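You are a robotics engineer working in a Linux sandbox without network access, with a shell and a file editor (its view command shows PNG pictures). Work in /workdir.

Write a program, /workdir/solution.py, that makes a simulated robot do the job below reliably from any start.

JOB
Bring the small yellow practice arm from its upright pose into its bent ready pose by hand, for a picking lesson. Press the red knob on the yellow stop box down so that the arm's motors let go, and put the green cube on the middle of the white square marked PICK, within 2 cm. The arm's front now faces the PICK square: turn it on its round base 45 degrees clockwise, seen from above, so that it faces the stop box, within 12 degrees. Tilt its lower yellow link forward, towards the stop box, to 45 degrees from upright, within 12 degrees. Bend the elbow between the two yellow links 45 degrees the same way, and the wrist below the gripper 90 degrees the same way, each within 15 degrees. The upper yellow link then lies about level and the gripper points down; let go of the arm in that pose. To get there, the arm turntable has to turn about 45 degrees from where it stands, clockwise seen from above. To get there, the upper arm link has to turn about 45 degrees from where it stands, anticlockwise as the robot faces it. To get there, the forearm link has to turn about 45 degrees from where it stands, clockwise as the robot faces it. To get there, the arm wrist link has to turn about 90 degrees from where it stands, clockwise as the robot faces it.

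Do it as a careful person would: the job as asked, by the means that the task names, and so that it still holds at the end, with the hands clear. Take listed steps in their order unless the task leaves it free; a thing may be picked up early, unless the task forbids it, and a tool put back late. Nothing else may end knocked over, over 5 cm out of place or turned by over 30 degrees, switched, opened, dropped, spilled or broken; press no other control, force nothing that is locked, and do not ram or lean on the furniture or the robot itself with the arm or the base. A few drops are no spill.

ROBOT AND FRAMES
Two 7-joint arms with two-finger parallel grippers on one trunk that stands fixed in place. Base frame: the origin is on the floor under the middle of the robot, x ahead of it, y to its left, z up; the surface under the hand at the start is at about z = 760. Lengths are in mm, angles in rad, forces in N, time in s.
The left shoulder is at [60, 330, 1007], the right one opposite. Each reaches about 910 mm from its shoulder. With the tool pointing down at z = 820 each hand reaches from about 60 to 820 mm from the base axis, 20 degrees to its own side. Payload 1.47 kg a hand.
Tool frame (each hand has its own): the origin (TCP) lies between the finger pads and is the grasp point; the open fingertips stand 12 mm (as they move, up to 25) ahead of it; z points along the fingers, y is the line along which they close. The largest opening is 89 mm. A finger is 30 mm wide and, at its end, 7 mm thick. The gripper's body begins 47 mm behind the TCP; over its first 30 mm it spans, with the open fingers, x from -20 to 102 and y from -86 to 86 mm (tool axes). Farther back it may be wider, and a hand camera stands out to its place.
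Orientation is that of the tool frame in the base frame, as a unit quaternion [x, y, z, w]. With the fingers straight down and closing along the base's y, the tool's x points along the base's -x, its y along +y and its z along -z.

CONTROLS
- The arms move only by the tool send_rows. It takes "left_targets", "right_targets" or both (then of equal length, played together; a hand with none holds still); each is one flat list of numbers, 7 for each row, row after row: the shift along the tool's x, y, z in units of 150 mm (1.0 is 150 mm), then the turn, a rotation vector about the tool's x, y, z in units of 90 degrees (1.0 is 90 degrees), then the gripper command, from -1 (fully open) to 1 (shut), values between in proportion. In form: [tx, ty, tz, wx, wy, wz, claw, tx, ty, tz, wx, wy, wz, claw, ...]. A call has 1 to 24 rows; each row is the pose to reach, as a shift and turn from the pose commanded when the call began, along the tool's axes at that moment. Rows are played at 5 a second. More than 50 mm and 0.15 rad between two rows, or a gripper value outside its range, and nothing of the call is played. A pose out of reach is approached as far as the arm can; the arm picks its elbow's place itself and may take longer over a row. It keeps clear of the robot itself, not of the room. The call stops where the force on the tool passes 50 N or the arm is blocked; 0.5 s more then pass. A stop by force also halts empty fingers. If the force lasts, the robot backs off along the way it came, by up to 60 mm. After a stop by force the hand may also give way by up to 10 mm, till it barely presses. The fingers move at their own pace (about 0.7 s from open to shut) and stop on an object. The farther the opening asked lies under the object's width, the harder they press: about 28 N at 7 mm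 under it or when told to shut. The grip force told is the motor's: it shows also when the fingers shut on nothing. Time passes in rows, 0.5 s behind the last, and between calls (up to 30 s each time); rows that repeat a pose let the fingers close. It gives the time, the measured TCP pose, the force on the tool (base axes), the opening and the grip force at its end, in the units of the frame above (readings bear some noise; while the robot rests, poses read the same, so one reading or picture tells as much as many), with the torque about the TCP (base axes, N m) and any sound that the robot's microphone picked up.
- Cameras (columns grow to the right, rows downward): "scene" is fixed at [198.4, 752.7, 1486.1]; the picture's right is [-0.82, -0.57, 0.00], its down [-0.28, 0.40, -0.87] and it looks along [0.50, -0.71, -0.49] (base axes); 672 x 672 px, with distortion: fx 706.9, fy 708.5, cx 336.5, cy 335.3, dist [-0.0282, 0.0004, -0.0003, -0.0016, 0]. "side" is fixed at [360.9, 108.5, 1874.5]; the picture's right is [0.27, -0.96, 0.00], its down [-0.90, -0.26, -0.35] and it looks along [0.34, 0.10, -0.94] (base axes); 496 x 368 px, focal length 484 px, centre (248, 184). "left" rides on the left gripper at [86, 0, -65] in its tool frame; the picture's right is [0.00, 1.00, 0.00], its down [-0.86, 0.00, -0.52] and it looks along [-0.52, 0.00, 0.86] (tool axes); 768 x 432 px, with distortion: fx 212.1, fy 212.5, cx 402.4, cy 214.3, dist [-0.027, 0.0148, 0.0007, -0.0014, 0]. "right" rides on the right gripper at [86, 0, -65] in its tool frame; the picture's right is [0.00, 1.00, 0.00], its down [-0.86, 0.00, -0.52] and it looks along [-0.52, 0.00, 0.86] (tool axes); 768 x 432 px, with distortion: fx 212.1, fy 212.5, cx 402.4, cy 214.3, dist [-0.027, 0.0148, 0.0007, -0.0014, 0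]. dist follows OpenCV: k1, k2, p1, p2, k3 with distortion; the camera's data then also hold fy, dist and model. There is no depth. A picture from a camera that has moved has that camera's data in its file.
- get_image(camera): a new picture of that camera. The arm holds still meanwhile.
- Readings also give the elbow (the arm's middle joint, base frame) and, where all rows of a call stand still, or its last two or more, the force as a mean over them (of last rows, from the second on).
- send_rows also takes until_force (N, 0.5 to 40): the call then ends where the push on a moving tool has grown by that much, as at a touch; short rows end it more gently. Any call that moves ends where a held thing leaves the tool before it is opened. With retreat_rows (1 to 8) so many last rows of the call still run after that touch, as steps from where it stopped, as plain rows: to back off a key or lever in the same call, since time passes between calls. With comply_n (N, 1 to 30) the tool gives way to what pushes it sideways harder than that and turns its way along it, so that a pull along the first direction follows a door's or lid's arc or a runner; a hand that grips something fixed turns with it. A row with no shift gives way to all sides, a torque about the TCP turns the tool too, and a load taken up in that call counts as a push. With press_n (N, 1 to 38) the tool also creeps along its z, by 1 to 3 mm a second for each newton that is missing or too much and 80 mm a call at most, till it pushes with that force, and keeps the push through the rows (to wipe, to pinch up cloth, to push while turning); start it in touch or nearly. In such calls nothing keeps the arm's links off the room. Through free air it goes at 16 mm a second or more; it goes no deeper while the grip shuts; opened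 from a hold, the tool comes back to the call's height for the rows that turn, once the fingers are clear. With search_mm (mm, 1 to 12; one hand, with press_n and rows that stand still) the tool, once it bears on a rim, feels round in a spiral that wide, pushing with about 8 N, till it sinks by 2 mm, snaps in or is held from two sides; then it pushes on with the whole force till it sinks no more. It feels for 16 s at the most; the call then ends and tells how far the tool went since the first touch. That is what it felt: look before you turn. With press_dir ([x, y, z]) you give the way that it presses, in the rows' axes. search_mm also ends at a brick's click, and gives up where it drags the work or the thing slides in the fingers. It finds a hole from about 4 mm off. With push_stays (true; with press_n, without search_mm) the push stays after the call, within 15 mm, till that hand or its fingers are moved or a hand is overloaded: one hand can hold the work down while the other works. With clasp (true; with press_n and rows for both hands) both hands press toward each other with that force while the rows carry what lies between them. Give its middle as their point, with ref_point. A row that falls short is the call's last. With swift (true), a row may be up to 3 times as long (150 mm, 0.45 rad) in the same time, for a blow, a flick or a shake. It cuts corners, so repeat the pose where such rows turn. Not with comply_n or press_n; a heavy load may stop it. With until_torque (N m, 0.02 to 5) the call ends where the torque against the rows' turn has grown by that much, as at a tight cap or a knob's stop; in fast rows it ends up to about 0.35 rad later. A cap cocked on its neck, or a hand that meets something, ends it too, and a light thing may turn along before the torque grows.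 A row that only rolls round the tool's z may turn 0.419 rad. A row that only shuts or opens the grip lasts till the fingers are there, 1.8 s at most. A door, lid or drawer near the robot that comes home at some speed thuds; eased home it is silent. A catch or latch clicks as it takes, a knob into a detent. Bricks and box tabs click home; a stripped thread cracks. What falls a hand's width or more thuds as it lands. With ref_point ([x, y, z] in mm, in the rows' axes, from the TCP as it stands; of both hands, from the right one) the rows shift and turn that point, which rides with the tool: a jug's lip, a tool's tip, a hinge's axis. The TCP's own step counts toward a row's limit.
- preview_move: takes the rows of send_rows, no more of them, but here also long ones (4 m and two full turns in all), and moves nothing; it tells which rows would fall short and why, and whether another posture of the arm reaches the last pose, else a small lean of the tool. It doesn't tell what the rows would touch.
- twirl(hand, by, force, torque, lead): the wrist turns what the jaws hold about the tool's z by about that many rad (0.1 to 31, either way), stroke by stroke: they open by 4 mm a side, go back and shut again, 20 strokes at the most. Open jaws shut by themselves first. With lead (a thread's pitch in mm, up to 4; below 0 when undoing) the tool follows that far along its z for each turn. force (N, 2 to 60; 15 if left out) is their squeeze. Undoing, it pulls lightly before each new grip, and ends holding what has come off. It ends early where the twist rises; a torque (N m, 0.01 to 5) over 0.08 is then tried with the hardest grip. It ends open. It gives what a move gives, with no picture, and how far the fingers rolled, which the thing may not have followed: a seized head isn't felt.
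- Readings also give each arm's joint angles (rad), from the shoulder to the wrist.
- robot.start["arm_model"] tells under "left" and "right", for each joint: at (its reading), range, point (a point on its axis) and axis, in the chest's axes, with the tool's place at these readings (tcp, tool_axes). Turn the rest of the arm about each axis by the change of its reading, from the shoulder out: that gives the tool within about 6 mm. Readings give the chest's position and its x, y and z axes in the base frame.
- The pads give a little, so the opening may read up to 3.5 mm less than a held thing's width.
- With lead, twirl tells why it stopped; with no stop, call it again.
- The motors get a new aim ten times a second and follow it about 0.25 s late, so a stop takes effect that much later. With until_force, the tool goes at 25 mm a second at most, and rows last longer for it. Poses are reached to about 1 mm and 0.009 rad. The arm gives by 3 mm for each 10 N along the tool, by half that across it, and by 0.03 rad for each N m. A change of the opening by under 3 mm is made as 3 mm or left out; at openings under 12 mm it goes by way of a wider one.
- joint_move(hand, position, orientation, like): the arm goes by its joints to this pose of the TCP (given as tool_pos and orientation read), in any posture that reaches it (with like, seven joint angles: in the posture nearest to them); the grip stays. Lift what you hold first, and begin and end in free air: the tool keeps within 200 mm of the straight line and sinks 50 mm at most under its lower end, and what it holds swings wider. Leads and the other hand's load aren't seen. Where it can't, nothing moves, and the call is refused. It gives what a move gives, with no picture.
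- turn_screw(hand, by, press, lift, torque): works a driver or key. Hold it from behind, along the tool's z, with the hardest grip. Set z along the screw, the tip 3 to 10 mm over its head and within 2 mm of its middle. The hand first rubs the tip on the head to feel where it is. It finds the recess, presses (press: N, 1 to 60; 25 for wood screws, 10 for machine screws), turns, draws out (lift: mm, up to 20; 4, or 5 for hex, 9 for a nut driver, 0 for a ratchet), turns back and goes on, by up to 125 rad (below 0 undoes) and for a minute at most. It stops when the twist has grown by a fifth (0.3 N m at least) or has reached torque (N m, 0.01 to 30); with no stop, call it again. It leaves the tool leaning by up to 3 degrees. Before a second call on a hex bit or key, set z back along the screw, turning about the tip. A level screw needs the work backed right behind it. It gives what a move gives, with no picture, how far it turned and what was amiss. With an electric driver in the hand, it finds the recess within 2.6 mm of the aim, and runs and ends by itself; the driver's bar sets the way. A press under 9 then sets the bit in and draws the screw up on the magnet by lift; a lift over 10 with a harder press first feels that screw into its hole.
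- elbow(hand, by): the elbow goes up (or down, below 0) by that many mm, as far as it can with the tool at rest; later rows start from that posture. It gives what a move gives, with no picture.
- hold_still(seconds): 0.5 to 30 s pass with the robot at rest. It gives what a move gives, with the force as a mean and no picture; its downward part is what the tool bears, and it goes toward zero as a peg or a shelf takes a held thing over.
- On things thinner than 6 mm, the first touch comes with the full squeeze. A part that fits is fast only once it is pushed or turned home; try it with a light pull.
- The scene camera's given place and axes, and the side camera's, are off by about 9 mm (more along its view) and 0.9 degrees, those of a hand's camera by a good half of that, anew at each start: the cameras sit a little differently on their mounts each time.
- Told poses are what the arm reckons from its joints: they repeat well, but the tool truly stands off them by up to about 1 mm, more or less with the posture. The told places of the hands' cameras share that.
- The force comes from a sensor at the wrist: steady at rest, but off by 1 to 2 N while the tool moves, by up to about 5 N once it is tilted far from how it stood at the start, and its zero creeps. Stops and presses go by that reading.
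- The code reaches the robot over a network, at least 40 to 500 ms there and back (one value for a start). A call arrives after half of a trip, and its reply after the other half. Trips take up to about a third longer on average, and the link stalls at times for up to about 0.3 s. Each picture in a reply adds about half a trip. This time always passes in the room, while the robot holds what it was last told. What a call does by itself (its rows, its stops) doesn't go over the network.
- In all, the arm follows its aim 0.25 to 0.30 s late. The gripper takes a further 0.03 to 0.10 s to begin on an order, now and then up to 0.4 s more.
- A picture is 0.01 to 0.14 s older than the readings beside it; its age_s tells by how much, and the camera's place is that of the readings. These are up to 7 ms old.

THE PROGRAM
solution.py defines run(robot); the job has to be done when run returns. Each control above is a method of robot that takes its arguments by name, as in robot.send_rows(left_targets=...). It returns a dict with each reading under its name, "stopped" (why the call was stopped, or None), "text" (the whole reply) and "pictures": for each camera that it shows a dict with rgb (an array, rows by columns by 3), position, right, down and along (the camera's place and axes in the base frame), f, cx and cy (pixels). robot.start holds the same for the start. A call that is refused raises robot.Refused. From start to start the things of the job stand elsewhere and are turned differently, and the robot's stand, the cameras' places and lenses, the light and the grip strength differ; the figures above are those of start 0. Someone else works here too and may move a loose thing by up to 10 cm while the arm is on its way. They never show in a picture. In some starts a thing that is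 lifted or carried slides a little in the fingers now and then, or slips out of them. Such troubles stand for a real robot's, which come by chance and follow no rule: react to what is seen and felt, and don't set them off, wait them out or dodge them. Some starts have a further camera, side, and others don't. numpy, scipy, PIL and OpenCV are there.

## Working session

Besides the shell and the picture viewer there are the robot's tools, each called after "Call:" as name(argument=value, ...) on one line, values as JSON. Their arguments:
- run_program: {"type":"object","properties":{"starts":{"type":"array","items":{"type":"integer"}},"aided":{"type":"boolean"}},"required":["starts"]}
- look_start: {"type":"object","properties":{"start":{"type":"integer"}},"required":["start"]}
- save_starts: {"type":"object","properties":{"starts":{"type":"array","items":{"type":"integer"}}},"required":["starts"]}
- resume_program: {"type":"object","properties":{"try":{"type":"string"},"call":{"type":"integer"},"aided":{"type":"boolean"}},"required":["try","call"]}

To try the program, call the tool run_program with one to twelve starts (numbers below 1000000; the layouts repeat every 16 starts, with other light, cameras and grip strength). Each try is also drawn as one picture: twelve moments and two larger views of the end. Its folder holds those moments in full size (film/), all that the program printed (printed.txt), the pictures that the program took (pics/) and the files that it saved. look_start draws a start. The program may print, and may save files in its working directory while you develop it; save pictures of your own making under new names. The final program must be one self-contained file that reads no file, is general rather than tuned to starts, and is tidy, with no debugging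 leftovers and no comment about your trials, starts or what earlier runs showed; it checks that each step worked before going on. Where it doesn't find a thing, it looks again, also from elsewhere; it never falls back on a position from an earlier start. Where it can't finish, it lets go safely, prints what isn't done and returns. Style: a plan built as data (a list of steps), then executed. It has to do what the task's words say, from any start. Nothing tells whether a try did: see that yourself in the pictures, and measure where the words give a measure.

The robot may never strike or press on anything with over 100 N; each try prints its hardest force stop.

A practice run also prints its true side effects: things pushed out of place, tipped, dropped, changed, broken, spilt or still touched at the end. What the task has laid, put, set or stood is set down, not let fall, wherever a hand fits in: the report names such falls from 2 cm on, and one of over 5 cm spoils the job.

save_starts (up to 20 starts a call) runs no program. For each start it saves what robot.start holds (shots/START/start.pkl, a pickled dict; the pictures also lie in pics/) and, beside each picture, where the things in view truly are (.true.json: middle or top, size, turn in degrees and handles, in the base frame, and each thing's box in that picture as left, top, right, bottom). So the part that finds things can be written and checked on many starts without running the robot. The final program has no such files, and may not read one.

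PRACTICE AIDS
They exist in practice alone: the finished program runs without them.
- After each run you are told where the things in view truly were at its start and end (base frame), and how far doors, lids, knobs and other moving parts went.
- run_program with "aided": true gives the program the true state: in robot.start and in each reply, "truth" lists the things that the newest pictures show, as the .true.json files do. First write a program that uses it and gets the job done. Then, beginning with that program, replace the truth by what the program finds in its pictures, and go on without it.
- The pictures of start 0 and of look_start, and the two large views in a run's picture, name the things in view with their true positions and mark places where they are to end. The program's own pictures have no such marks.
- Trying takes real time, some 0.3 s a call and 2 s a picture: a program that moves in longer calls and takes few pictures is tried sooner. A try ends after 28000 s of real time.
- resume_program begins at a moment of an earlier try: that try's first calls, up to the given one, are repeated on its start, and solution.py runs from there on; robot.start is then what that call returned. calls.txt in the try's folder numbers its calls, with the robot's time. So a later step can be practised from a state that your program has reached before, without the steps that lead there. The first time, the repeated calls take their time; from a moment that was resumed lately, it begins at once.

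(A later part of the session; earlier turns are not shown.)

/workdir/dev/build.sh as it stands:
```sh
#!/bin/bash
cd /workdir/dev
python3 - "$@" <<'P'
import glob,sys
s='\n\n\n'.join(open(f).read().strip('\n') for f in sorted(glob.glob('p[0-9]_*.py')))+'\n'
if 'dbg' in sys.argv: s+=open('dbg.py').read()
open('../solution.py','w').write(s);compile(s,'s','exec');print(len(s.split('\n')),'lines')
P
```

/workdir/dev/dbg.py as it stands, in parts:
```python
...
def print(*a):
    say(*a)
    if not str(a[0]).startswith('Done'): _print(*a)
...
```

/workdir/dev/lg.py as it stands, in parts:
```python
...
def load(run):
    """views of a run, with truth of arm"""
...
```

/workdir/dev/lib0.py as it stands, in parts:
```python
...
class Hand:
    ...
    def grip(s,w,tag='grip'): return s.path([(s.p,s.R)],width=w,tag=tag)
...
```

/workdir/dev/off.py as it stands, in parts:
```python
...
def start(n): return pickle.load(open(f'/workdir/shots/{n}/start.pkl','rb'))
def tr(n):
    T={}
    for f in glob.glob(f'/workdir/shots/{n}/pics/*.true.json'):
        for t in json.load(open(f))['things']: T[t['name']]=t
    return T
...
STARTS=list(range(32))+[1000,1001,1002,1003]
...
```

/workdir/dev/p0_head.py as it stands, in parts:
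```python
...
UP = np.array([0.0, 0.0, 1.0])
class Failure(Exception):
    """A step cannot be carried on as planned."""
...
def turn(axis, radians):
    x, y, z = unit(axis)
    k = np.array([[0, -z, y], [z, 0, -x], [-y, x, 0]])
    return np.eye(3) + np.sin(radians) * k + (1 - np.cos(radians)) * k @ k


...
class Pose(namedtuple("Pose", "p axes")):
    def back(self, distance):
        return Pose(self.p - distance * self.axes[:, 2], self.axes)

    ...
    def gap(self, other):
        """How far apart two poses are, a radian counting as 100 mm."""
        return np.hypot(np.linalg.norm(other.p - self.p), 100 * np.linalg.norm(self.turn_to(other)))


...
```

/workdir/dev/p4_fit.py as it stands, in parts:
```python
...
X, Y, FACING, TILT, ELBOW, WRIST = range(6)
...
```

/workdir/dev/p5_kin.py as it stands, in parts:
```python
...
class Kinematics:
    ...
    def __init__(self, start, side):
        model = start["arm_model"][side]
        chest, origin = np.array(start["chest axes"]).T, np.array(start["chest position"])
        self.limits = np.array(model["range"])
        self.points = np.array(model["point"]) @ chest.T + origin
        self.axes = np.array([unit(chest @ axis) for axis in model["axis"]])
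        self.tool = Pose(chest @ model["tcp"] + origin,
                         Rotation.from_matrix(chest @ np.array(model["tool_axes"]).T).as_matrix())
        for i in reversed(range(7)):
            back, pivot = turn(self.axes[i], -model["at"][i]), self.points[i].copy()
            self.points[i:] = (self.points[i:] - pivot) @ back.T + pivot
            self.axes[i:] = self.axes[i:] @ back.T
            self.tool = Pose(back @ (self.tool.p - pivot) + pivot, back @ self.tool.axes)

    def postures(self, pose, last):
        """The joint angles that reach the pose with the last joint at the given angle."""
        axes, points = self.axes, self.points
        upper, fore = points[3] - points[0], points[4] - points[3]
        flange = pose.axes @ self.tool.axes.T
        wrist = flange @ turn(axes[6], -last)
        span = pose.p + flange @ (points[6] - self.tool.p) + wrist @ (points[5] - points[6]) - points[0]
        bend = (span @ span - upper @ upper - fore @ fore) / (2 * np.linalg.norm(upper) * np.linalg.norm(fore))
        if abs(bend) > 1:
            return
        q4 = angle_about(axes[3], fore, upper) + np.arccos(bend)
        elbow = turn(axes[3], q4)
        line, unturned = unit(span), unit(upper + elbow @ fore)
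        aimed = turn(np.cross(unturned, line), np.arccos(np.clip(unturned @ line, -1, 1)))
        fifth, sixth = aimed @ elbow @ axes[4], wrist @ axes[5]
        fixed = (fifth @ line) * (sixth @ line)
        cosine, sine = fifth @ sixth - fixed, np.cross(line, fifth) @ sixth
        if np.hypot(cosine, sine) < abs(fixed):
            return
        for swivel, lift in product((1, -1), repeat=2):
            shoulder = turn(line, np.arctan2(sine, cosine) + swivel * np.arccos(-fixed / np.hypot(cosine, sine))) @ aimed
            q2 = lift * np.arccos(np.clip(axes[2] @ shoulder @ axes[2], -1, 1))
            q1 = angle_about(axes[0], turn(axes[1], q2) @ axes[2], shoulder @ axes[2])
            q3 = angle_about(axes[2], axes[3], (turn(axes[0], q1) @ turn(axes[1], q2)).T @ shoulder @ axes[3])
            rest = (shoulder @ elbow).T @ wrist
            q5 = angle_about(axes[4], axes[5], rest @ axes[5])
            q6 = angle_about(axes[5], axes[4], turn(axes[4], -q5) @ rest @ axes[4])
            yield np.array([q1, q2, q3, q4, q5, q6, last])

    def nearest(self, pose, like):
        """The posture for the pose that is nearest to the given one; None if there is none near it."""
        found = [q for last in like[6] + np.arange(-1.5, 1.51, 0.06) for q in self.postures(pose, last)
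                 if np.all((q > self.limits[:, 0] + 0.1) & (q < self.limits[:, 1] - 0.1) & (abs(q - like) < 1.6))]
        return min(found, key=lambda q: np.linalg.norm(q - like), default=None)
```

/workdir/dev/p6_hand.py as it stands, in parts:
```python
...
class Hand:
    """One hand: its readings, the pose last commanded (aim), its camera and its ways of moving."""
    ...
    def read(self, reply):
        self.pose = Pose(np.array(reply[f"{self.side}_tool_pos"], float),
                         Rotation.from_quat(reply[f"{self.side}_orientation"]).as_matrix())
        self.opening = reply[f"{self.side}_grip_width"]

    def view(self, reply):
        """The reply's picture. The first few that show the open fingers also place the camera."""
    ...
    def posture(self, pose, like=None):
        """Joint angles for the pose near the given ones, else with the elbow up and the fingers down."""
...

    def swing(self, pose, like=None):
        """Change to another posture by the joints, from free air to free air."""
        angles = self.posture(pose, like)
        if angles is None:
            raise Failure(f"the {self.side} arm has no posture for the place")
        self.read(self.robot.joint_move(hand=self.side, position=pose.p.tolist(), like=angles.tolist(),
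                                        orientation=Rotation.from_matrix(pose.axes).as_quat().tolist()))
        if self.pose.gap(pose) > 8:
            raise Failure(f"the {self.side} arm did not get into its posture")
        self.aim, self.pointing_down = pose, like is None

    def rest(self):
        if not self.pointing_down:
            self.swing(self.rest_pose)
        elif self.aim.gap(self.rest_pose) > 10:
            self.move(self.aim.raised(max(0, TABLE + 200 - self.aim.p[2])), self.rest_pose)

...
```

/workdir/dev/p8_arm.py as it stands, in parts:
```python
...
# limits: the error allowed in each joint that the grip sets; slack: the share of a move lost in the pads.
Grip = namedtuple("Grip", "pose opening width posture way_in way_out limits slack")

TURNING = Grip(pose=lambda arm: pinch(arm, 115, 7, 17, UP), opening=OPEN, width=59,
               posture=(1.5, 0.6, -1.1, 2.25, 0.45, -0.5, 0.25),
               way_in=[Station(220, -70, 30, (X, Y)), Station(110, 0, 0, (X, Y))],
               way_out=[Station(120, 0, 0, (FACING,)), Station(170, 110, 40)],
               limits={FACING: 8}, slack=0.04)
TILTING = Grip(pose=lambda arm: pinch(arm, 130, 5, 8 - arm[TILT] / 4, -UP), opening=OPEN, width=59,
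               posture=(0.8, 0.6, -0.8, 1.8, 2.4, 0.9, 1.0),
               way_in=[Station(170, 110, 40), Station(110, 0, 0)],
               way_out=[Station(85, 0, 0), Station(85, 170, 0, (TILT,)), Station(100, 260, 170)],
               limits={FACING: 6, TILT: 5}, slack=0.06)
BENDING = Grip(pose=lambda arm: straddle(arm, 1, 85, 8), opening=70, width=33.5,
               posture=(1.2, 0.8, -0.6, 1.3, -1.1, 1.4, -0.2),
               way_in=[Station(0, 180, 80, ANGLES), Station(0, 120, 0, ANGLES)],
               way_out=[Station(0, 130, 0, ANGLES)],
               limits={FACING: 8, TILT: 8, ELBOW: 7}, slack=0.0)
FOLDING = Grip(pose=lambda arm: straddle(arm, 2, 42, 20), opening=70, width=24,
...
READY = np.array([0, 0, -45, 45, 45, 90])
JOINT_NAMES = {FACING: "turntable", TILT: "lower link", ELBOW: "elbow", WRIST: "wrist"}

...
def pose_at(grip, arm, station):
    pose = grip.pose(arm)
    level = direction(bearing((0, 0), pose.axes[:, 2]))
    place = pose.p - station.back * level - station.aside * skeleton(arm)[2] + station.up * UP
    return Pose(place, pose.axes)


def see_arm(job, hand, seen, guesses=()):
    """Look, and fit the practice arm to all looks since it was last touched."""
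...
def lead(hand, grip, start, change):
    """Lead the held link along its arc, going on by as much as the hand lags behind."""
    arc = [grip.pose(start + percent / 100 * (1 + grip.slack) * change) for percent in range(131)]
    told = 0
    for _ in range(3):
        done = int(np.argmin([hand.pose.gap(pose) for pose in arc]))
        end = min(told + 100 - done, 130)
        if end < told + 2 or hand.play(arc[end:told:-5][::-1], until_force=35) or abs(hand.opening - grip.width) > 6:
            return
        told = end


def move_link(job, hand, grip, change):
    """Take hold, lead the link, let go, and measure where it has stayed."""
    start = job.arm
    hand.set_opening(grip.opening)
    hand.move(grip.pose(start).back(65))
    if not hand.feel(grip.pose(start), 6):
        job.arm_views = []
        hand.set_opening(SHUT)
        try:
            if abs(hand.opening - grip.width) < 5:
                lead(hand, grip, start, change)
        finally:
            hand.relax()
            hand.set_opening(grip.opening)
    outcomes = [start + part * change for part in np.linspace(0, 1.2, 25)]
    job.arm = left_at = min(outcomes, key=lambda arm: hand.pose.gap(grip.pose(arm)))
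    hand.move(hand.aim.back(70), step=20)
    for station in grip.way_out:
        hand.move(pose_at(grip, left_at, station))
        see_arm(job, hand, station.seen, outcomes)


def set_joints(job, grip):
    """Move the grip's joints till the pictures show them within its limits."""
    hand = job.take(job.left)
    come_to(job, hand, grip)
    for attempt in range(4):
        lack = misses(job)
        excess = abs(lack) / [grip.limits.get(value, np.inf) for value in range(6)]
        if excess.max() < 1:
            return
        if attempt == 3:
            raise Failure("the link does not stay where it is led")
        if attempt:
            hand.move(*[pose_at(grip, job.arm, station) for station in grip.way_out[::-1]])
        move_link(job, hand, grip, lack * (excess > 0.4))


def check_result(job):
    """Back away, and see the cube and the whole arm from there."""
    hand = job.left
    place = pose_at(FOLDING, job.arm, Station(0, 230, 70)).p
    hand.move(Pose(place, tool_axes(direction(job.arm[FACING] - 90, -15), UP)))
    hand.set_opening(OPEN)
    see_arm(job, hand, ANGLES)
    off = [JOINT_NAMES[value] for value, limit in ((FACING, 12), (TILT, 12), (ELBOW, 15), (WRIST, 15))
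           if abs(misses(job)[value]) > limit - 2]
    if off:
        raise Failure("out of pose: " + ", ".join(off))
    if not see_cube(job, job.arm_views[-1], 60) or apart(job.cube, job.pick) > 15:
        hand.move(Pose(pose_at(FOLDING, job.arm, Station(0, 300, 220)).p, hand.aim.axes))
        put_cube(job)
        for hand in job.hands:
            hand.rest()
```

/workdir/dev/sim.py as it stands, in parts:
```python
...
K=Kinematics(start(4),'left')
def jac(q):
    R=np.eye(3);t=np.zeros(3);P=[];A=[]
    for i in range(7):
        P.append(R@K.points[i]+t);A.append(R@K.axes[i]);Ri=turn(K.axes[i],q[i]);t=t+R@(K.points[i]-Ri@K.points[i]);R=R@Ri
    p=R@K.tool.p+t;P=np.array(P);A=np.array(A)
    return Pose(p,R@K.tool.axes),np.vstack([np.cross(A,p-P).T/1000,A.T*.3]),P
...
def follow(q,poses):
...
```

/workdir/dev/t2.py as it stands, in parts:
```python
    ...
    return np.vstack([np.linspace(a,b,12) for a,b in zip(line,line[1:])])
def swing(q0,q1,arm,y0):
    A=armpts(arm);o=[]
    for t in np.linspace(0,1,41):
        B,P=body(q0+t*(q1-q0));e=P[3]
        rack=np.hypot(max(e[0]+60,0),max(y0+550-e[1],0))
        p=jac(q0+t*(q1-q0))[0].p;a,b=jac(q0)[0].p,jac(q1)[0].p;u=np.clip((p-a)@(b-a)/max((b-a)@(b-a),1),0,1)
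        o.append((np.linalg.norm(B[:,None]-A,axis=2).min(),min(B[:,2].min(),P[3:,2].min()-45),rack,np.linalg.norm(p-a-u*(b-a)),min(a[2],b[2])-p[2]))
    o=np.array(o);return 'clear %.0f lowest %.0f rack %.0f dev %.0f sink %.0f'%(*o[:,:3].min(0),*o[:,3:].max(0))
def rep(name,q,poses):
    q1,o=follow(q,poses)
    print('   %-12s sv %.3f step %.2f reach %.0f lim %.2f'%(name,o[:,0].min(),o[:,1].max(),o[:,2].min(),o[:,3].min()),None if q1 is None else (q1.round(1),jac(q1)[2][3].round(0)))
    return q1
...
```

```bash
cd /workdir/dev; cat > t3.py <<'E'
from t2 import *
r=type('R',(),{})();r.start=start(4);H=Hand(r,'left')
def rolled(p,a): return Pose(p.p,p.axes@turn(UP,a))
for y0 in (-22,30,80,130):
    print(y0);arm=np.array([901,y0,180,0,0,0.]);q=H.posture(H.rest_pose)
    g=TURNING;ch=np.array((0,0,-45,0,0,0.));way=[pose_at(g,arm,s) for s in g.way_in]
    qq=rep('rest->turn rows',q,way[:1]);q=K.nearest(way[0],np.array(g.posture));print('    then',swing(qq,q,arm,y0))
    q=follow(q,way+[g.pose(arm).back(65),g.pose(arm)]+[g.pose(arm+t*ch) for t in np.linspace(0,1.08,20)])[0];arm=arm+ch
    q=follow(q,[g.pose(arm).back(70)]+[pose_at(g,arm,s) for s in g.way_out])[0];q0=q
    g=TILTING;ch=np.array((0,0,0,45,0,0.));way=[pose_at(g,arm,s) for s in g.way_in]
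    for sg in (1,-1):
        q=rep('roll %d'%sg,q0,[rolled(way[0],sg*np.pi*t) for t in (-.66,-.33,0)])
        if q is None: continue
        q1=K.nearest(way[0],np.array(g.posture));print('    then',swing(q,q1,arm,y0),q1.round(1))
        q=rep('in',q,way+[g.pose(arm).back(65),g.pose(arm)])
        if q is None: continue
        q=rep('arc',q,[g.pose(arm+t*ch) for t in np.linspace(0,1.08,20)])
        if q is None: continue
        q=rep('out',q,[g.pose(arm+ch).back(70)]+[pose_at(g,arm+ch,s) for s in g.way_out])
E
python3 t3.py; sed -n 1,5p ../runs/013_start0/calls.txt; grep -n joint ../runs/013_start0/calls.txt
```

```text
-22
   rest->turn rows sv 0.037 step 0.13 reach 190 lim 0.81 (array([-1.5, -1.1,  1.5,  2.1, -0.7, -0.4,  1.8]), array([  85.,   70., 1149.]))
    then clear 199 lowest 936 rack 241 dev 411 sink 54
   roll 1       sv 0.069 step 0.03 reach 175 lim 0.13 (array([-0.2,  0.6,  0.5,  1.9, -0.8, -0.7, -2.9]), array([ 269.,  346., 1219.]))
    then clear 160 lowest 846 rack 376 dev 220 sink 163 [ 1.   0.4 -0.8  1.9  2.4  0.8  0.8]
   in           sv 0.005 step 0.32 reach 0 lim 0.13 None
   roll -1      sv 0.077 step 0.03 reach 161 lim 0.18 (array([-0.4,  1.9,  2.2,  1.8,  0.8, -0.9,  0.5]), array([340., 414., 947.]))
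    then clear 183 lowest 572 rack 376 dev 587 sink 450 [ 1.   0.4 -0.8  1.9  2.4  0.8  0.8]
   in           sv 0.005 step 0.31 reach 0 lim 0.18 None
30
   rest->turn rows sv 0.035 step 0.16 reach 190 lim 0.78 (array([-1.5, -1. ,  1.6,  2.2, -0.5, -0.5,  1.4]), array([  94.,   80., 1164.]))
    then clear 208 lowest 959 rack 287 dev 366 sink 33
   roll 1       sv 0.061 step 0.04 reach 174 lim 0.34 (array([-0.2,  0.6,  0.3,  1.9, -0.9, -0.8, -2.7]), array([ 261.,  347., 1226.]))
    then clear 158 lowest 866 rack 396 dev 219 sink 138 [ 0.9  0.3 -0.7  2.   2.3  0.8  0.8]
   in           sv 0.005 step 0.21 reach 0 lim 0.34 None
   roll -1      sv 0.075 step 0.02 reach 203 lim 0.62 (array([-0.8,  1.4,  1.8,  2. ,  0.7, -0.5,  1.1]), array([ 297.,  504., 1057.]))
    then clear 182 lowest 619 rack 365 dev 454 sink 399 [ 0.9  0.3 -0.7  2.   2.3  0.8  0.8]
   in           sv 0.050 step 0.09 reach 20 lim 0.62 (array([-0.1,  1.3,  1.1,  0.9,  0.7,  0.1,  1.4]), array([ 351.,  318., 1071.]))
   arc          sv 0.050 step 0.06 reach 20 lim 0.31 (array([-0.6,  1.7,  1.7,  1.5,  0.7, -0.1,  0.7]), array([326., 458., 963.]))
   out          sv 0.072 step 0.05 reach 103 lim 0.00 None
80
   rest->turn rows sv 0.032 step 0.20 reach 191 lim 0.76 (array([-1.6, -0.9,  1.6,  2.3, -0.3, -0.6,  1.1]), array([ 110.,  100., 1190.]))
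    then clear 215 lowest 974 rack 337 dev 315 sink 21
   roll 1       sv 0.047 step 0.04 reach 174 lim 0.38 (array([-0.4,  0.6,  0.4,  1.9, -1.1, -0.8, -2.7]), array([ 257.,  381., 1224.]))
    then clear 154 lowest 845 rack 403 dev 244 sink 164 [ 1.   0.3 -1.   2.   2.2  1.   0.9]
   in           sv 0.005 step 0.27 reach 0 lim 0.38 None
   roll -1      sv 0.061 step 0.02 reach 210 lim 0.77 (array([-1. ,  1.3,  1.7,  2.1,  0.5, -0.4,  1.4]), array([ 257.,  536., 1094.]))
    then clear 180 lowest 603 rack 331 dev 458 sink 411 [ 1.   0.3 -1.   2.   2.2  1.   0.9]
   in           sv 0.067 step 0.08 reach 34 lim 0.75 (array([-0.3,  1.3,  1.2,  1. ,  0.5,  0.1,  1.5]), array([ 349.,  369., 1067.]))
   arc          sv 0.067 step 0.05 reach 34 lim 0.31 (array([-0.7,  1.8,  1.7,  1.6,  0.3, -0. ,  1.1]), array([308., 488., 959.]))
   out          sv 0.102 step 0.04 reach 117 lim 0.06 (array([-0.7,  1.7,  2. ,  2.4,  0.5, -0.9,  1.2]), array([ 312.,  489., 1006.]))
130
   rest->turn rows sv 0.029 step 0.23 reach 192 lim 0.73 (array([-1.7, -0.7,  1.7,  2.4, -0.2, -0.6,  0.8]), array([ 131.,  139., 1224.]))
    then clear 220 lowest 975 rack 388 dev 251 sink 19
   roll 1       sv 0.019 step 0.04 reach 170 lim 0.39 (array([-0.7,  0.7,  0.7,  1.9, -1.3, -0.8, -2.7]), array([ 248.,  440., 1210.]))
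    then clear 149 lowest 821 rack 391 dev 259 sink 195 [ 0.8  0.3 -0.9  2.1  2.1  1.   0.9]
   in           sv 0.007 step 0.22 reach 0 lim 0.39 None
   roll -1      sv 0.046 step 0.02 reach 204 lim 0.82 (array([-1.1,  1.2,  1.6,  2.2,  0.3, -0.2,  1.6]), array([ 223.,  559., 1105.]))
    then clear 178 lowest 618 rack 308 dev 435 sink 394 [ 0.8  0.3 -0.9  2.1  2.1  1.   0.9]
   in           sv 0.080 step 0.07 reach 43 lim 0.71 (array([-0.4,  1.3,  1.3,  1.1,  0.2,  0.1,  1.6]), array([ 343.,  408., 1058.]))
   arc          sv 0.080 step 0.04 reach 43 lim 0.30 (array([-0.8,  1.8,  1.6,  1.6,  0.1,  0. ,  1.3]), array([291., 511., 955.]))
   out          sv 0.099 step 0.04 reach 121 lim 0.20 (array([-1. ,  1.5,  1.9,  2.5,  0.4, -0.7,  1.4]), array([ 257.,  548., 1056.]))
1 5.2 s joint_move
2 8.9 s joint_move
3 11.6 s send_rows
4 11.7 s get_image
5 14.2 s send_rows
1:1 5.2 s joint_move
2:2 8.9 s joint_move
38:38 75.2 s joint_move
54:54 104.3 s joint_move
```

```bash
cd /workdir/dev; python3 - <<'E'
import pickle
for run in ('011_start4','013_start0','013_start1'):
    d=pickle.load(open(f'/workdir/runs/{run}/log.pkl','rb'))
    for m in d.get('moves',[]):
        if m['name']=='joint_move': print(run,m['n'],repr(m['r']['text'][:260]), [l for l in m['r']['text'].split('\n') if ':' not in l[:25]])
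E
```

```text
013_start0 1 'time_s: 5.2\nleft_tool_pos: [340.8, 193.2, 1251.2]\nleft_orientation: [0.0, 1.0, 0.0, 0.0]\nleft_wrist_force: [0.0, 0.0, 0.0]\nleft_ft_torque: [0.01, 0.0, 0.0]\nleft_grip_width: 88.8\nleft_grip_force: 0.2\nleft_joint angles: [1.147, -0.417, -0.435, 1.545, -0.185, 1.9' []
013_start0 2 'time_s: 8.9\nleft_tool_pos: [535.4, 484.5, 1116.4]\nleft_orientation: [0.973, 0.154, 0.172, -0.026]\nleft_wrist_force: [0.0, 0.0, 0.0]\nleft_ft_torque: [0.01, 0.02, 0.0]\nleft_grip_width: 88.8\nleft_grip_force: 0.0\nleft_joint angles: [-0.291, -0.199, -0.021, 1.943, ' []
013_start0 38 'time_s: 75.2\nleft_tool_pos: [657.9, 193.8, 1022.5]\nleft_orientation: [0.755, -0.01, 0.655, 0.01]\nleft_wrist_force: [0.6, -0.2, 0.3]\nleft_ft_torque: [0.02, 0.06, 0.01]\nleft_grip_width: 88.8\nleft_grip_force: 0.0\nleft_joint angles: [1.454, 1.04, -1.461, 2.389, -0' []
013_start0 54 'time_s: 104.3\nleft_tool_pos: [688.6, 178.3, 1047.0]\nleft_orientation: [0.283, 0.699, -0.245, 0.609]\nleft_wrist_force: [0.6, 0.4, 0.0]\nleft_ft_torque: [0.0, 0.03, -0.09]\nleft_grip_width: 88.8\nleft_grip_force: 0.2\nleft_joint angles: [0.96, 0.3, -0.986, 2.079, 2.' []
013_start1 1 'time_s: 5.5\nleft_tool_pos: [321.5, 223.7, 1274.0]\nleft_orientation: [0.0, 1.0, 0.0, 0.0]\nleft_wrist_force: [0.1, -0.1, 0.0]\nleft_ft_torque: [0.01, 0.02, 0.0]\nleft_grip_width: 88.7\nleft_grip_force: 0.0\nleft_joint angles: [1.314, -0.504, -0.496, 1.487, -0.269, 2' []
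013_start1 2 'time_s: 9.3\nleft_tool_pos: [535.4, 485.1, 1117.0]\nleft_orientation: [0.973, 0.154, 0.169, -0.027]\nleft_wrist_force: [0.7, 0.5, 1.0]\nleft_ft_torque: [-0.08, 0.13, -0.01]\nleft_grip_width: 88.7\nleft_grip_force: 0.1\nleft_joint angles: [-0.278, -0.195, -0.033, 1.93' []
013_start1 38 'time_s: 81.0\nleft_tool_pos: [655.7, 145.6, 1022.1]\nleft_orientation: [0.755, -0.001, 0.655, 0.0]\nleft_wrist_force: [2.0, 2.2, 1.7]\nleft_ft_torque: [-0.06, 0.26, -0.33]\nleft_grip_width: 88.7\nleft_grip_force: 0.0\nleft_joint angles: [1.585, 1.119, -1.487, 2.353, ' []
013_start1 81 'time_s: 163.5\nleft_tool_pos: [689.6, 138.9, 1046.9]\nleft_orientation: [0.296, 0.695, -0.259, 0.602]\nleft_wrist_force: [0.9, 1.7, 0.1]\nleft_ft_torque: [-0.03, -0.01, -0.27]\nleft_grip_width: 88.7\nleft_grip_force: 0.0\nleft_joint angles: [0.922, 0.304, -0.873, 2.0' []
```

```bash
cd /workdir/dev; cat > t3.py <<'E'
from t2 import *
r=type('R',(),{})();r.start=start(4);H=Hand(r,'left')
def via(q0,q1,t):
    q=q0+t*(q1-q0);goal=(1-t)*jac(q0)[0].p+t*jac(q1)[0].p
    for _ in range(10):
        p,J,_=jac(q);q=q+np.linalg.pinv(J[:3])@(goal-p.p)/1000*.7
    return q
def legs(qs,arm,y0):
    for a,b in zip(qs,qs[1:]): print('       ',swing(a,b,arm,y0),b.round(1))
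for y0 in (-22,130):
    print(y0);arm=np.array([901,y0,180,0,0,0.]);q=R=H.posture(H.rest_pose)
    for name,g,ch in (('turn',TURNING,(0,0,-45,0,0,0)),('tilt',TILTING,(0,0,0,45,0,0)),('bend',BENDING,(0,0,0,0,45,0))):
        ch=np.array(ch,float);way=[pose_at(g,arm,s) for s in g.way_in]
        q1=K.nearest(way[0],np.array(g.posture));print('  ',name,q.round(1))
        print('     rest');legs([q,R,q1],arm,y0)
        print('     2');legs([q,via(q,q1,.5),q1],arm,y0)
        print('     3');legs([q,via(q,q1,.33),via(q,q1,.67),q1],arm,y0)
        q=follow(q1,way+[g.pose(arm).back(65),g.pose(arm)]+[g.pose(arm+t*ch) for t in np.linspace(0,1.08,20)])[0];arm=arm+ch
        q=follow(q,[g.pose(arm).back(70)]+[pose_at(g,arm,s) for s in g.way_out])[0]
E
python3 t3.py
```

```text
-22
   turn [-0.3 -0.2  0.   1.9  0.   1.1  0. ]
     rest
        clear 539 lowest 1100 rack 230 dev 0 sink 0 [-0.3 -0.2  0.   1.9  0.   1.1  0. ]
        clear 209 lowest 891 rack 230 dev 164 sink 109 [ 1.6  0.8 -1.2  2.1  0.6 -0.3  0.3]
     2
        clear 368 lowest 1031 rack 201 dev 15 sink 0 [ 0.7 -0.2 -0.6  2.2  0.3  0.6  0.2]
        clear 216 lowest 934 rack 201 dev 93 sink 60 [ 1.6  0.8 -1.2  2.1  0.6 -0.3  0.3]
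     3
        clear 427 lowest 1053 rack 203 dev 6 sink 0 [ 0.3 -0.2 -0.4  2.1  0.2  0.8  0.1]
        clear 308 lowest 1010 rack 203 dev 9 sink 0 [ 1.1 -0.2 -0.9  2.3  0.4  0.2  0.2]
        clear 219 lowest 965 rack 226 dev 51 sink 26 [ 1.6  0.8 -1.2  2.1  0.6 -0.3  0.3]
   tilt [-0.7  0.9  1.3  2.   0.2 -0.4 -1.1]
     rest
        clear 183 lowest 919 rack 230 dev 128 sink 95 [-0.3 -0.2  0.   1.9  0.   1.1  0. ]
        clear 183 lowest 952 rack 230 dev 18 sink 0 [ 1.   0.4 -0.8  1.9  2.4  0.8  0.8]
     2
        clear 182 lowest 887 rack 346 dev 106 sink 105 [ 0.2  0.3  0.3  1.8  1.3  0.2 -0.1]
        clear 183 lowest 917 rack 346 dev 58 sink 55 [ 1.   0.4 -0.8  1.9  2.4  0.8  0.8]
     3
        clear 182 lowest 948 rack 340 dev 52 sink 51 [-0.2  0.4  0.7  1.9  0.9 -0.  -0.5]
        clear 175 lowest 957 rack 340 dev 31 sink 30 [ 0.5  0.3 -0.1  1.8  1.7  0.4  0.2]
        clear 175 lowest 936 rack 353 dev 24 sink 22 [ 1.   0.4 -0.8  1.9  2.4  0.8  0.8]
   bend [ 1.2  0.  -0.6  2.1  2.8  0.6  0.3]
     rest
        clear 48 lowest 1026 rack 229 dev 66 sink 5 [-0.3 -0.2  0.   1.9  0.   1.1  0. ]
        clear 4 lowest 1016 rack 230 dev 119 sink 55 [ 1.2  0.9 -0.5  1.  -1.2  1.5 -0.6]
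     2
        clear 122 lowest 1026 rack 284 dev 73 sink 0 [ 1.   0.3 -0.7  1.5  0.8  1.  -0.1]
        clear 122 lowest 985 rack 367 dev 107 sink 97 [ 1.2  0.9 -0.5  1.  -1.2  1.5 -0.6]
     3
        clear 104 lowest 1026 rack 284 dev 37 sink 0 [ 1.   0.2 -0.7  1.8  1.5  0.9 -0. ]
        clear 104 lowest 1063 rack 332 dev 32 sink 21 [ 1.1  0.5 -0.7  1.2  0.1  1.1 -0.3]
        clear 137 lowest 1028 rack 406 dev 49 sink 41 [ 1.2  0.9 -0.5  1.  -1.2  1.5 -0.6]
130
   turn [-0.3 -0.2  0.   1.9  0.   1.1  0. ]
     rest
        clear 428 lowest 1100 rack 370 dev 0 sink 0 [-0.3 -0.2  0.   1.9  0.   1.1  0. ]
        clear 212 lowest 947 rack 367 dev 106 sink 53 [ 1.3  0.5 -1.1  2.4  0.2 -0.7  0.3]
     2
        clear 322 lowest 1035 rack 323 dev 13 sink 0 [ 0.5 -0.3 -0.5  2.3  0.1  0.3  0.2]
        clear 221 lowest 965 rack 323 dev 57 sink 30 [ 1.3  0.5 -1.1  2.4  0.2 -0.7  0.3]
     3
        clear 361 lowest 1058 rack 338 dev 5 sink 0 [ 0.2 -0.3 -0.4  2.2  0.1  0.6  0.1]
        clear 283 lowest 1016 rack 331 dev 9 sink 0 [ 0.8 -0.2 -0.7  2.4  0.1 -0.1  0.2]
        clear 224 lowest 980 rack 335 dev 33 sink 15 [ 1.3  0.5 -1.1  2.4  0.2 -0.7  0.3]
   tilt [-1.1  1.1  1.4  2.  -1.2 -0.1 -0.1]
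     rest
        clear 180 lowest 832 rack 309 dev 213 sink 181 [-0.3 -0.2  0.   1.9  0.   1.1  0. ]
        clear 183 lowest 951 rack 366 dev 35 sink 4 [ 0.8  0.3 -0.9  2.1  2.1  1.   0.9]
     2
        clear 151 lowest 850 rack 309 dev 149 sink 149 [-0.2  0.2  0.4  1.9  0.5  0.5  0.4]
        clear 175 lowest 916 rack 417 dev 74 sink 65 [ 0.8  0.3 -0.9  2.1  2.1  1.   0.9]
     3
        clear 162 lowest 936 rack 309 dev 71 sink 70 [-0.6  0.2  0.9  2.  -0.1  0.3  0.3]
        clear 169 lowest 967 rack 395 dev 33 sink 29 [ 0.2  0.2 -0.1  1.9  1.1  0.7  0.6]
        clear 169 lowest 938 rack 431 dev 34 sink 27 [ 0.8  0.3 -0.9  2.1  2.1  1.   0.9]
   bend [ 0.9 -0.3 -0.6  2.3  2.4  0.7  0.5]
     rest
        clear 79 lowest 1026 rack 327 dev 34 sink 7 [-0.3 -0.2  0.   1.9  0.   1.1  0. ]
        clear 29 lowest 980 rack 368 dev 104 sink 91 [ 1.4  0.6 -0.9  1.7 -1.3  1.2 -0.3]
     2
        clear 140 lowest 1026 rack 327 dev 40 sink 0 [ 1.1  0.  -0.8  1.8  0.6  0.9  0.1]
        clear 132 lowest 989 rack 405 dev 105 sink 92 [ 1.4  0.6 -0.9  1.7 -1.3  1.2 -0.3]
     3
        clear 115 lowest 1026 rack 327 dev 21 sink 0 [ 1.  -0.1 -0.8  2.   1.2  0.8  0.2]
        clear 115 lowest 1061 rack 374 dev 29 sink 23 [ 1.2  0.1 -0.9  1.6 -0.1  1.  -0.1]
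        clear 141 lowest 1027 rack 447 dev 50 sink 40 [ 1.4  0.6 -0.9  1.7 -1.3  1.2 -0.3]
```

```bash
cd /workdir/dev; python3 - <<'E'
s=open('p5_kin.py').read()
s=s.replace('''    def postures(self, pose, last):''','''    def pose(self, angles):
        place, axes = self.tool
        for i in reversed(range(7)):
            swing = turn(self.axes[i], angles[i])
            place, axes = swing @ (place - self.points[i]) + self.points[i], swing @ axes
        return Pose(place, axes)

    def between(self, start, end, part):
        """A posture part of the way from one to another, with the tool on the line between their places."""
        angles = start + part * (end - start)
        goal = (1 - part) * self.pose(start).p + part * self.pose(end).p
        for _ in range(10):
            place = self.pose(angles).p
            slopes = np.array([self.pose(angles + nudge).p - place for nudge in np.eye(7) / 1000]).T * 1000
            angles = np.clip(angles + 0.7 * np.linalg.pinv(slopes) @ (goal - place), *self.limits.T)
        return angles

    def postures(self, pose, last):''')
s=s.replace('''self.limits = np.array(model["range"])''','''self.limits = np.array(model["range"]) + (0.1, -0.1)''')
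s=s.replace('''np.all((q > self.limits[:, 0] + 0.1) & (q < self.limits[:, 1] - 0.1) & (abs(q - like) < 1.6))]''','''np.all((q > self.limits[:, 0]) & (q < self.limits[:, 1]) & (abs(q - like) < 1.6))]''')
open('p5_kin.py','w').write(s)

s=open('p6_hand.py').read()
s=s.replace('''        self.opening = reply[f"{self.side}_grip_width"]
''','''        self.opening = reply[f"{self.side}_grip_width"]
        self.angles = np.array(reply[f"{self.side}_joint angles"], float)
''')
old=s[s.index('    def swing('):s.index('    def rest(')]
new='''    def swing(self, pose, like=None):
        """Change to another posture by the joints, in short legs that keep the hand near a straight line."""
        start, end = self.angles, self.posture(pose, like)
        if end is None:
            raise Failure(f"the {self.side} arm has no posture for the place")
        legs = int(abs(end - start).max() / 0.9) + 1
        halts = [self.kinematics.between(start, end, leg / legs) for leg in range(1, legs)]
        for goal, angles in [(self.kinematics.pose(halt), halt) for halt in halts] + [(pose, end)]:
            self.read(self.robot.joint_move(hand=self.side, position=goal.p.tolist(), like=angles.tolist(),
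                                            orientation=Rotation.from_matrix(goal.axes).as_quat().tolist()))
            self.aim, self.pointing_down = goal, False
            if self.pose.gap(goal) > 8:
                raise Failure(f"the {self.side} arm did not get into its posture")
        self.pointing_down = like is None

'''
s=s.replace(old,new)
open('p6_hand.py','w').write(s)

s=open('p8_arm.py').read()
s=s.replace('''Grip = namedtuple("Grip", "pose opening width posture way_in way_out limits slack")''','''# doubt: how far off the pictures of the way out may be; within that, what the hand has felt counts.
Grip = namedtuple("Grip", "pose opening width posture way_in way_out limits slack doubt", defaults=[0, 0])''')
s=s.replace("limits={FACING: 8}, slack=0.04)","limits={FACING: 7}, slack=0.04, doubt=16)")
s=s.replace("limits={FACING: 6, TILT: 5}, slack=0.06)","limits={FACING: 8, TILT: 7}, slack=0.06, doubt=8)")
s=s.replace(", slack=0.0)",")")
s=s.replace("arc[end:told:-5][::-1]","arc[end:told:-3][::-1]")
s=s.replace('''        see_arm(job, hand, station.seen, outcomes)
''','''        see_arm(job, hand, station.seen, outcomes)
    if abs(job.arm - left_at).max() < grip.doubt:
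        job.arm = left_at
''')
s=s.replace('''        if attempt == 3:
            raise Failure("the link does not stay where it is led")
''','''        if attempt == 3:
            if any(abs(lack[value]) > TOLERANCES[value] for value in grip.limits):
                raise Failure("the link does not stay where it is led")
            return
''')
s=s.replace('''JOINT_NAMES =''','''TOLERANCES = {FACING: 12, TILT: 12, ELBOW: 15, WRIST: 15}
JOINT_NAMES =''')
s=s.replace('''for value, limit in ((FACING, 12), (TILT, 12), (ELBOW, 15), (WRIST, 15))
           if''','''for value, limit in TOLERANCES.items() if''')
open('p8_arm.py','w').write(s)
E
cat > t3.py <<'E'
from t2 import *
import sim
for n in STARTS:
    r=type('R',(),{})();r.start=start(n);y0=tr(n)['arm turntable']['centre'][1]
    H=Hand(r,'left');q=H.angles;R=H.posture(H.rest_pose);legs=int(abs(R-q).max()/.9)+1
    qs=[q]+[H.kinematics.between(q,R,l/legs) for l in range(1,legs)]+[R]
    print(n,y0,H.pose.gap(H.kinematics.pose(q)).round(1),[swing(a,b,np.array([900,y0,180,0,0,0.]),y0).split('rack')[1] for a,b in zip(qs,qs[1:])])
E
python3 t3.py; ./build.sh dbg
```

```text
0 130.0 0.4 [' 293 dev 6 sink 0', ' 305 dev 7 sink 0', ' 343 dev 8 sink 0']
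1 80.0 0.7 [' 227 dev 7 sink 0', ' 241 dev 8 sink 0', ' 290 dev 9 sink 0']
2 130.0 0.9 [' 300 dev 11 sink 0', ' 317 dev 11 sink 0', ' 350 dev 9 sink 0']
3 130.0 0.2 [' 322 dev 10 sink 0', ' 324 dev 11 sink 0', ' 350 dev 10 sink 0']
4 -20.0 0.5 [' 207 dev 7 sink 0', ' 207 dev 7 sink 0', ' 216 dev 7 sink 0']
5 30.0 0.3 [' 194 dev 9 sink 0', ' 214 dev 9 sink 0', ' 252 dev 9 sink 0']
6 130.0 0.4 [' 263 dev 6 sink 0', ' 274 dev 7 sink 0', ' 331 dev 9 sink 0']
7 -20.0 0.5 [' 208 dev 7 sink 0', ' 208 dev 7 sink 0', ' 217 dev 7 sink 0']
8 80.0 0.3 [' 257 dev 10 sink 0', ' 264 dev 10 sink 0', ' 298 dev 10 sink 0']
9 130.0 0.3 [' 299 dev 7 sink 0', ' 318 dev 7 sink 0', ' 350 dev 7 sink 0']
10 130.0 0.7 [' 309 dev 11 sink 0', ' 320 dev 10 sink 0', ' 351 dev 9 sink 0']
11 80.0 0.7 [' 278 dev 6 sink 0', ' 281 dev 7 sink 0', ' 304 dev 7 sink 0']
12 80.0 0.7 [' 285 dev 10 sink 0', ' 285 dev 10 sink 0', ' 304 dev 10 sink 0']
13 130.0 0.2 [' 271 dev 8 sink 0', ' 298 dev 8 sink 0', ' 342 dev 8 sink 0']
14 -20.0 0.2 [' 181 dev 6 sink 0', ' 181 dev 7 sink 0', ' 203 dev 8 sink 0']
15 80.0 0.8 [' 264 dev 6 sink 0', ' 276 dev 7 sink 0', ' 303 dev 7 sink 0']
16 130.0 0.5 [' 300 dev 6 sink 0', ' 308 dev 7 sink 0', ' 344 dev 8 sink 0']
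17 80.0 0.5 [' 270 dev 10 sink 0', ' 279 dev 10 sink 0', ' 306 dev 9 sink 0']
18 130.0 0.4 [' 328 dev 10 sink 0', ' 329 dev 10 sink 0', ' 352 dev 10 sink 0']
19 130.0 0.7 [' 283 dev 7 sink 0', ' 300 dev 7 sink 0', ' 342 dev 8 sink 0']
20 -20.0 0.7 [' 209 dev 10 sink 0', ' 209 dev 10 sink 0', ' 216 dev 10 sink 0']
21 30.0 0.3 [' 201 dev 6 sink 0', ' 206 dev 7 sink 0', ' 244 dev 8 sink 0']
22 130.0 0.5 [' 322 dev 10 sink 0', ' 325 dev 10 sink 0', ' 351 dev 10 sink 0']
23 -20.0 0.3 [' 200 dev 9 sink 0', ' 200 dev 10 sink 0', ' 214 dev 10 sink 0']
24 80.0 0.5 [' 237 dev 8 sink 0', ' 247 dev 8 sink 0', ' 290 dev 9 sink 0']
25 130.0 1.0 [' 302 dev 10 sink 0', ' 312 dev 10 sink 0', ' 347 dev 10 sink 0']
26 130.0 0.6 [' 282 dev 7 sink 0', ' 308 dev 7 sink 0', ' 346 dev 7 sink 0']
27 80.0 0.4 [' 243 dev 7 sink 0', ' 257 dev 7 sink 0', ' 296 dev 7 sink 0']
28 80.0 0.5 [' 244 dev 7 sink 0', ' 253 dev 8 sink 0', ' 293 dev 8 sink 0']
29 130.0 0.3 [' 285 dev 7 sink 0', ' 303 dev 8 sink 0', ' 343 dev 8 sink 0']
30 -20.0 0.5 [' 193 dev 10 sink 0', ' 193 dev 10 sink 0', ' 210 dev 10 sink 0']
31 80.0 0.4 [' 288 dev 10 sink 0', ' 288 dev 10 sink 0', ' 305 dev 10 sink 0']
1000 80.0 0.4 [' 251 dev 10 sink 0', ' 262 dev 10 sink 0', ' 298 dev 10 sink 0']
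1001 130.0 0.8 [' 323 dev 10 sink 0', ' 326 dev 10 sink 0', ' 352 dev 10 sink 0']
1002 130.0 0.8 [' 280 dev 7 sink 0', ' 298 dev 7 sink 0', ' 342 dev 8 sink 0']
1003 80.0 0.2 [' 273 dev 6 sink 0', ' 278 dev 7 sink 0', ' 303 dev 7 sink 0']
1018 lines
```

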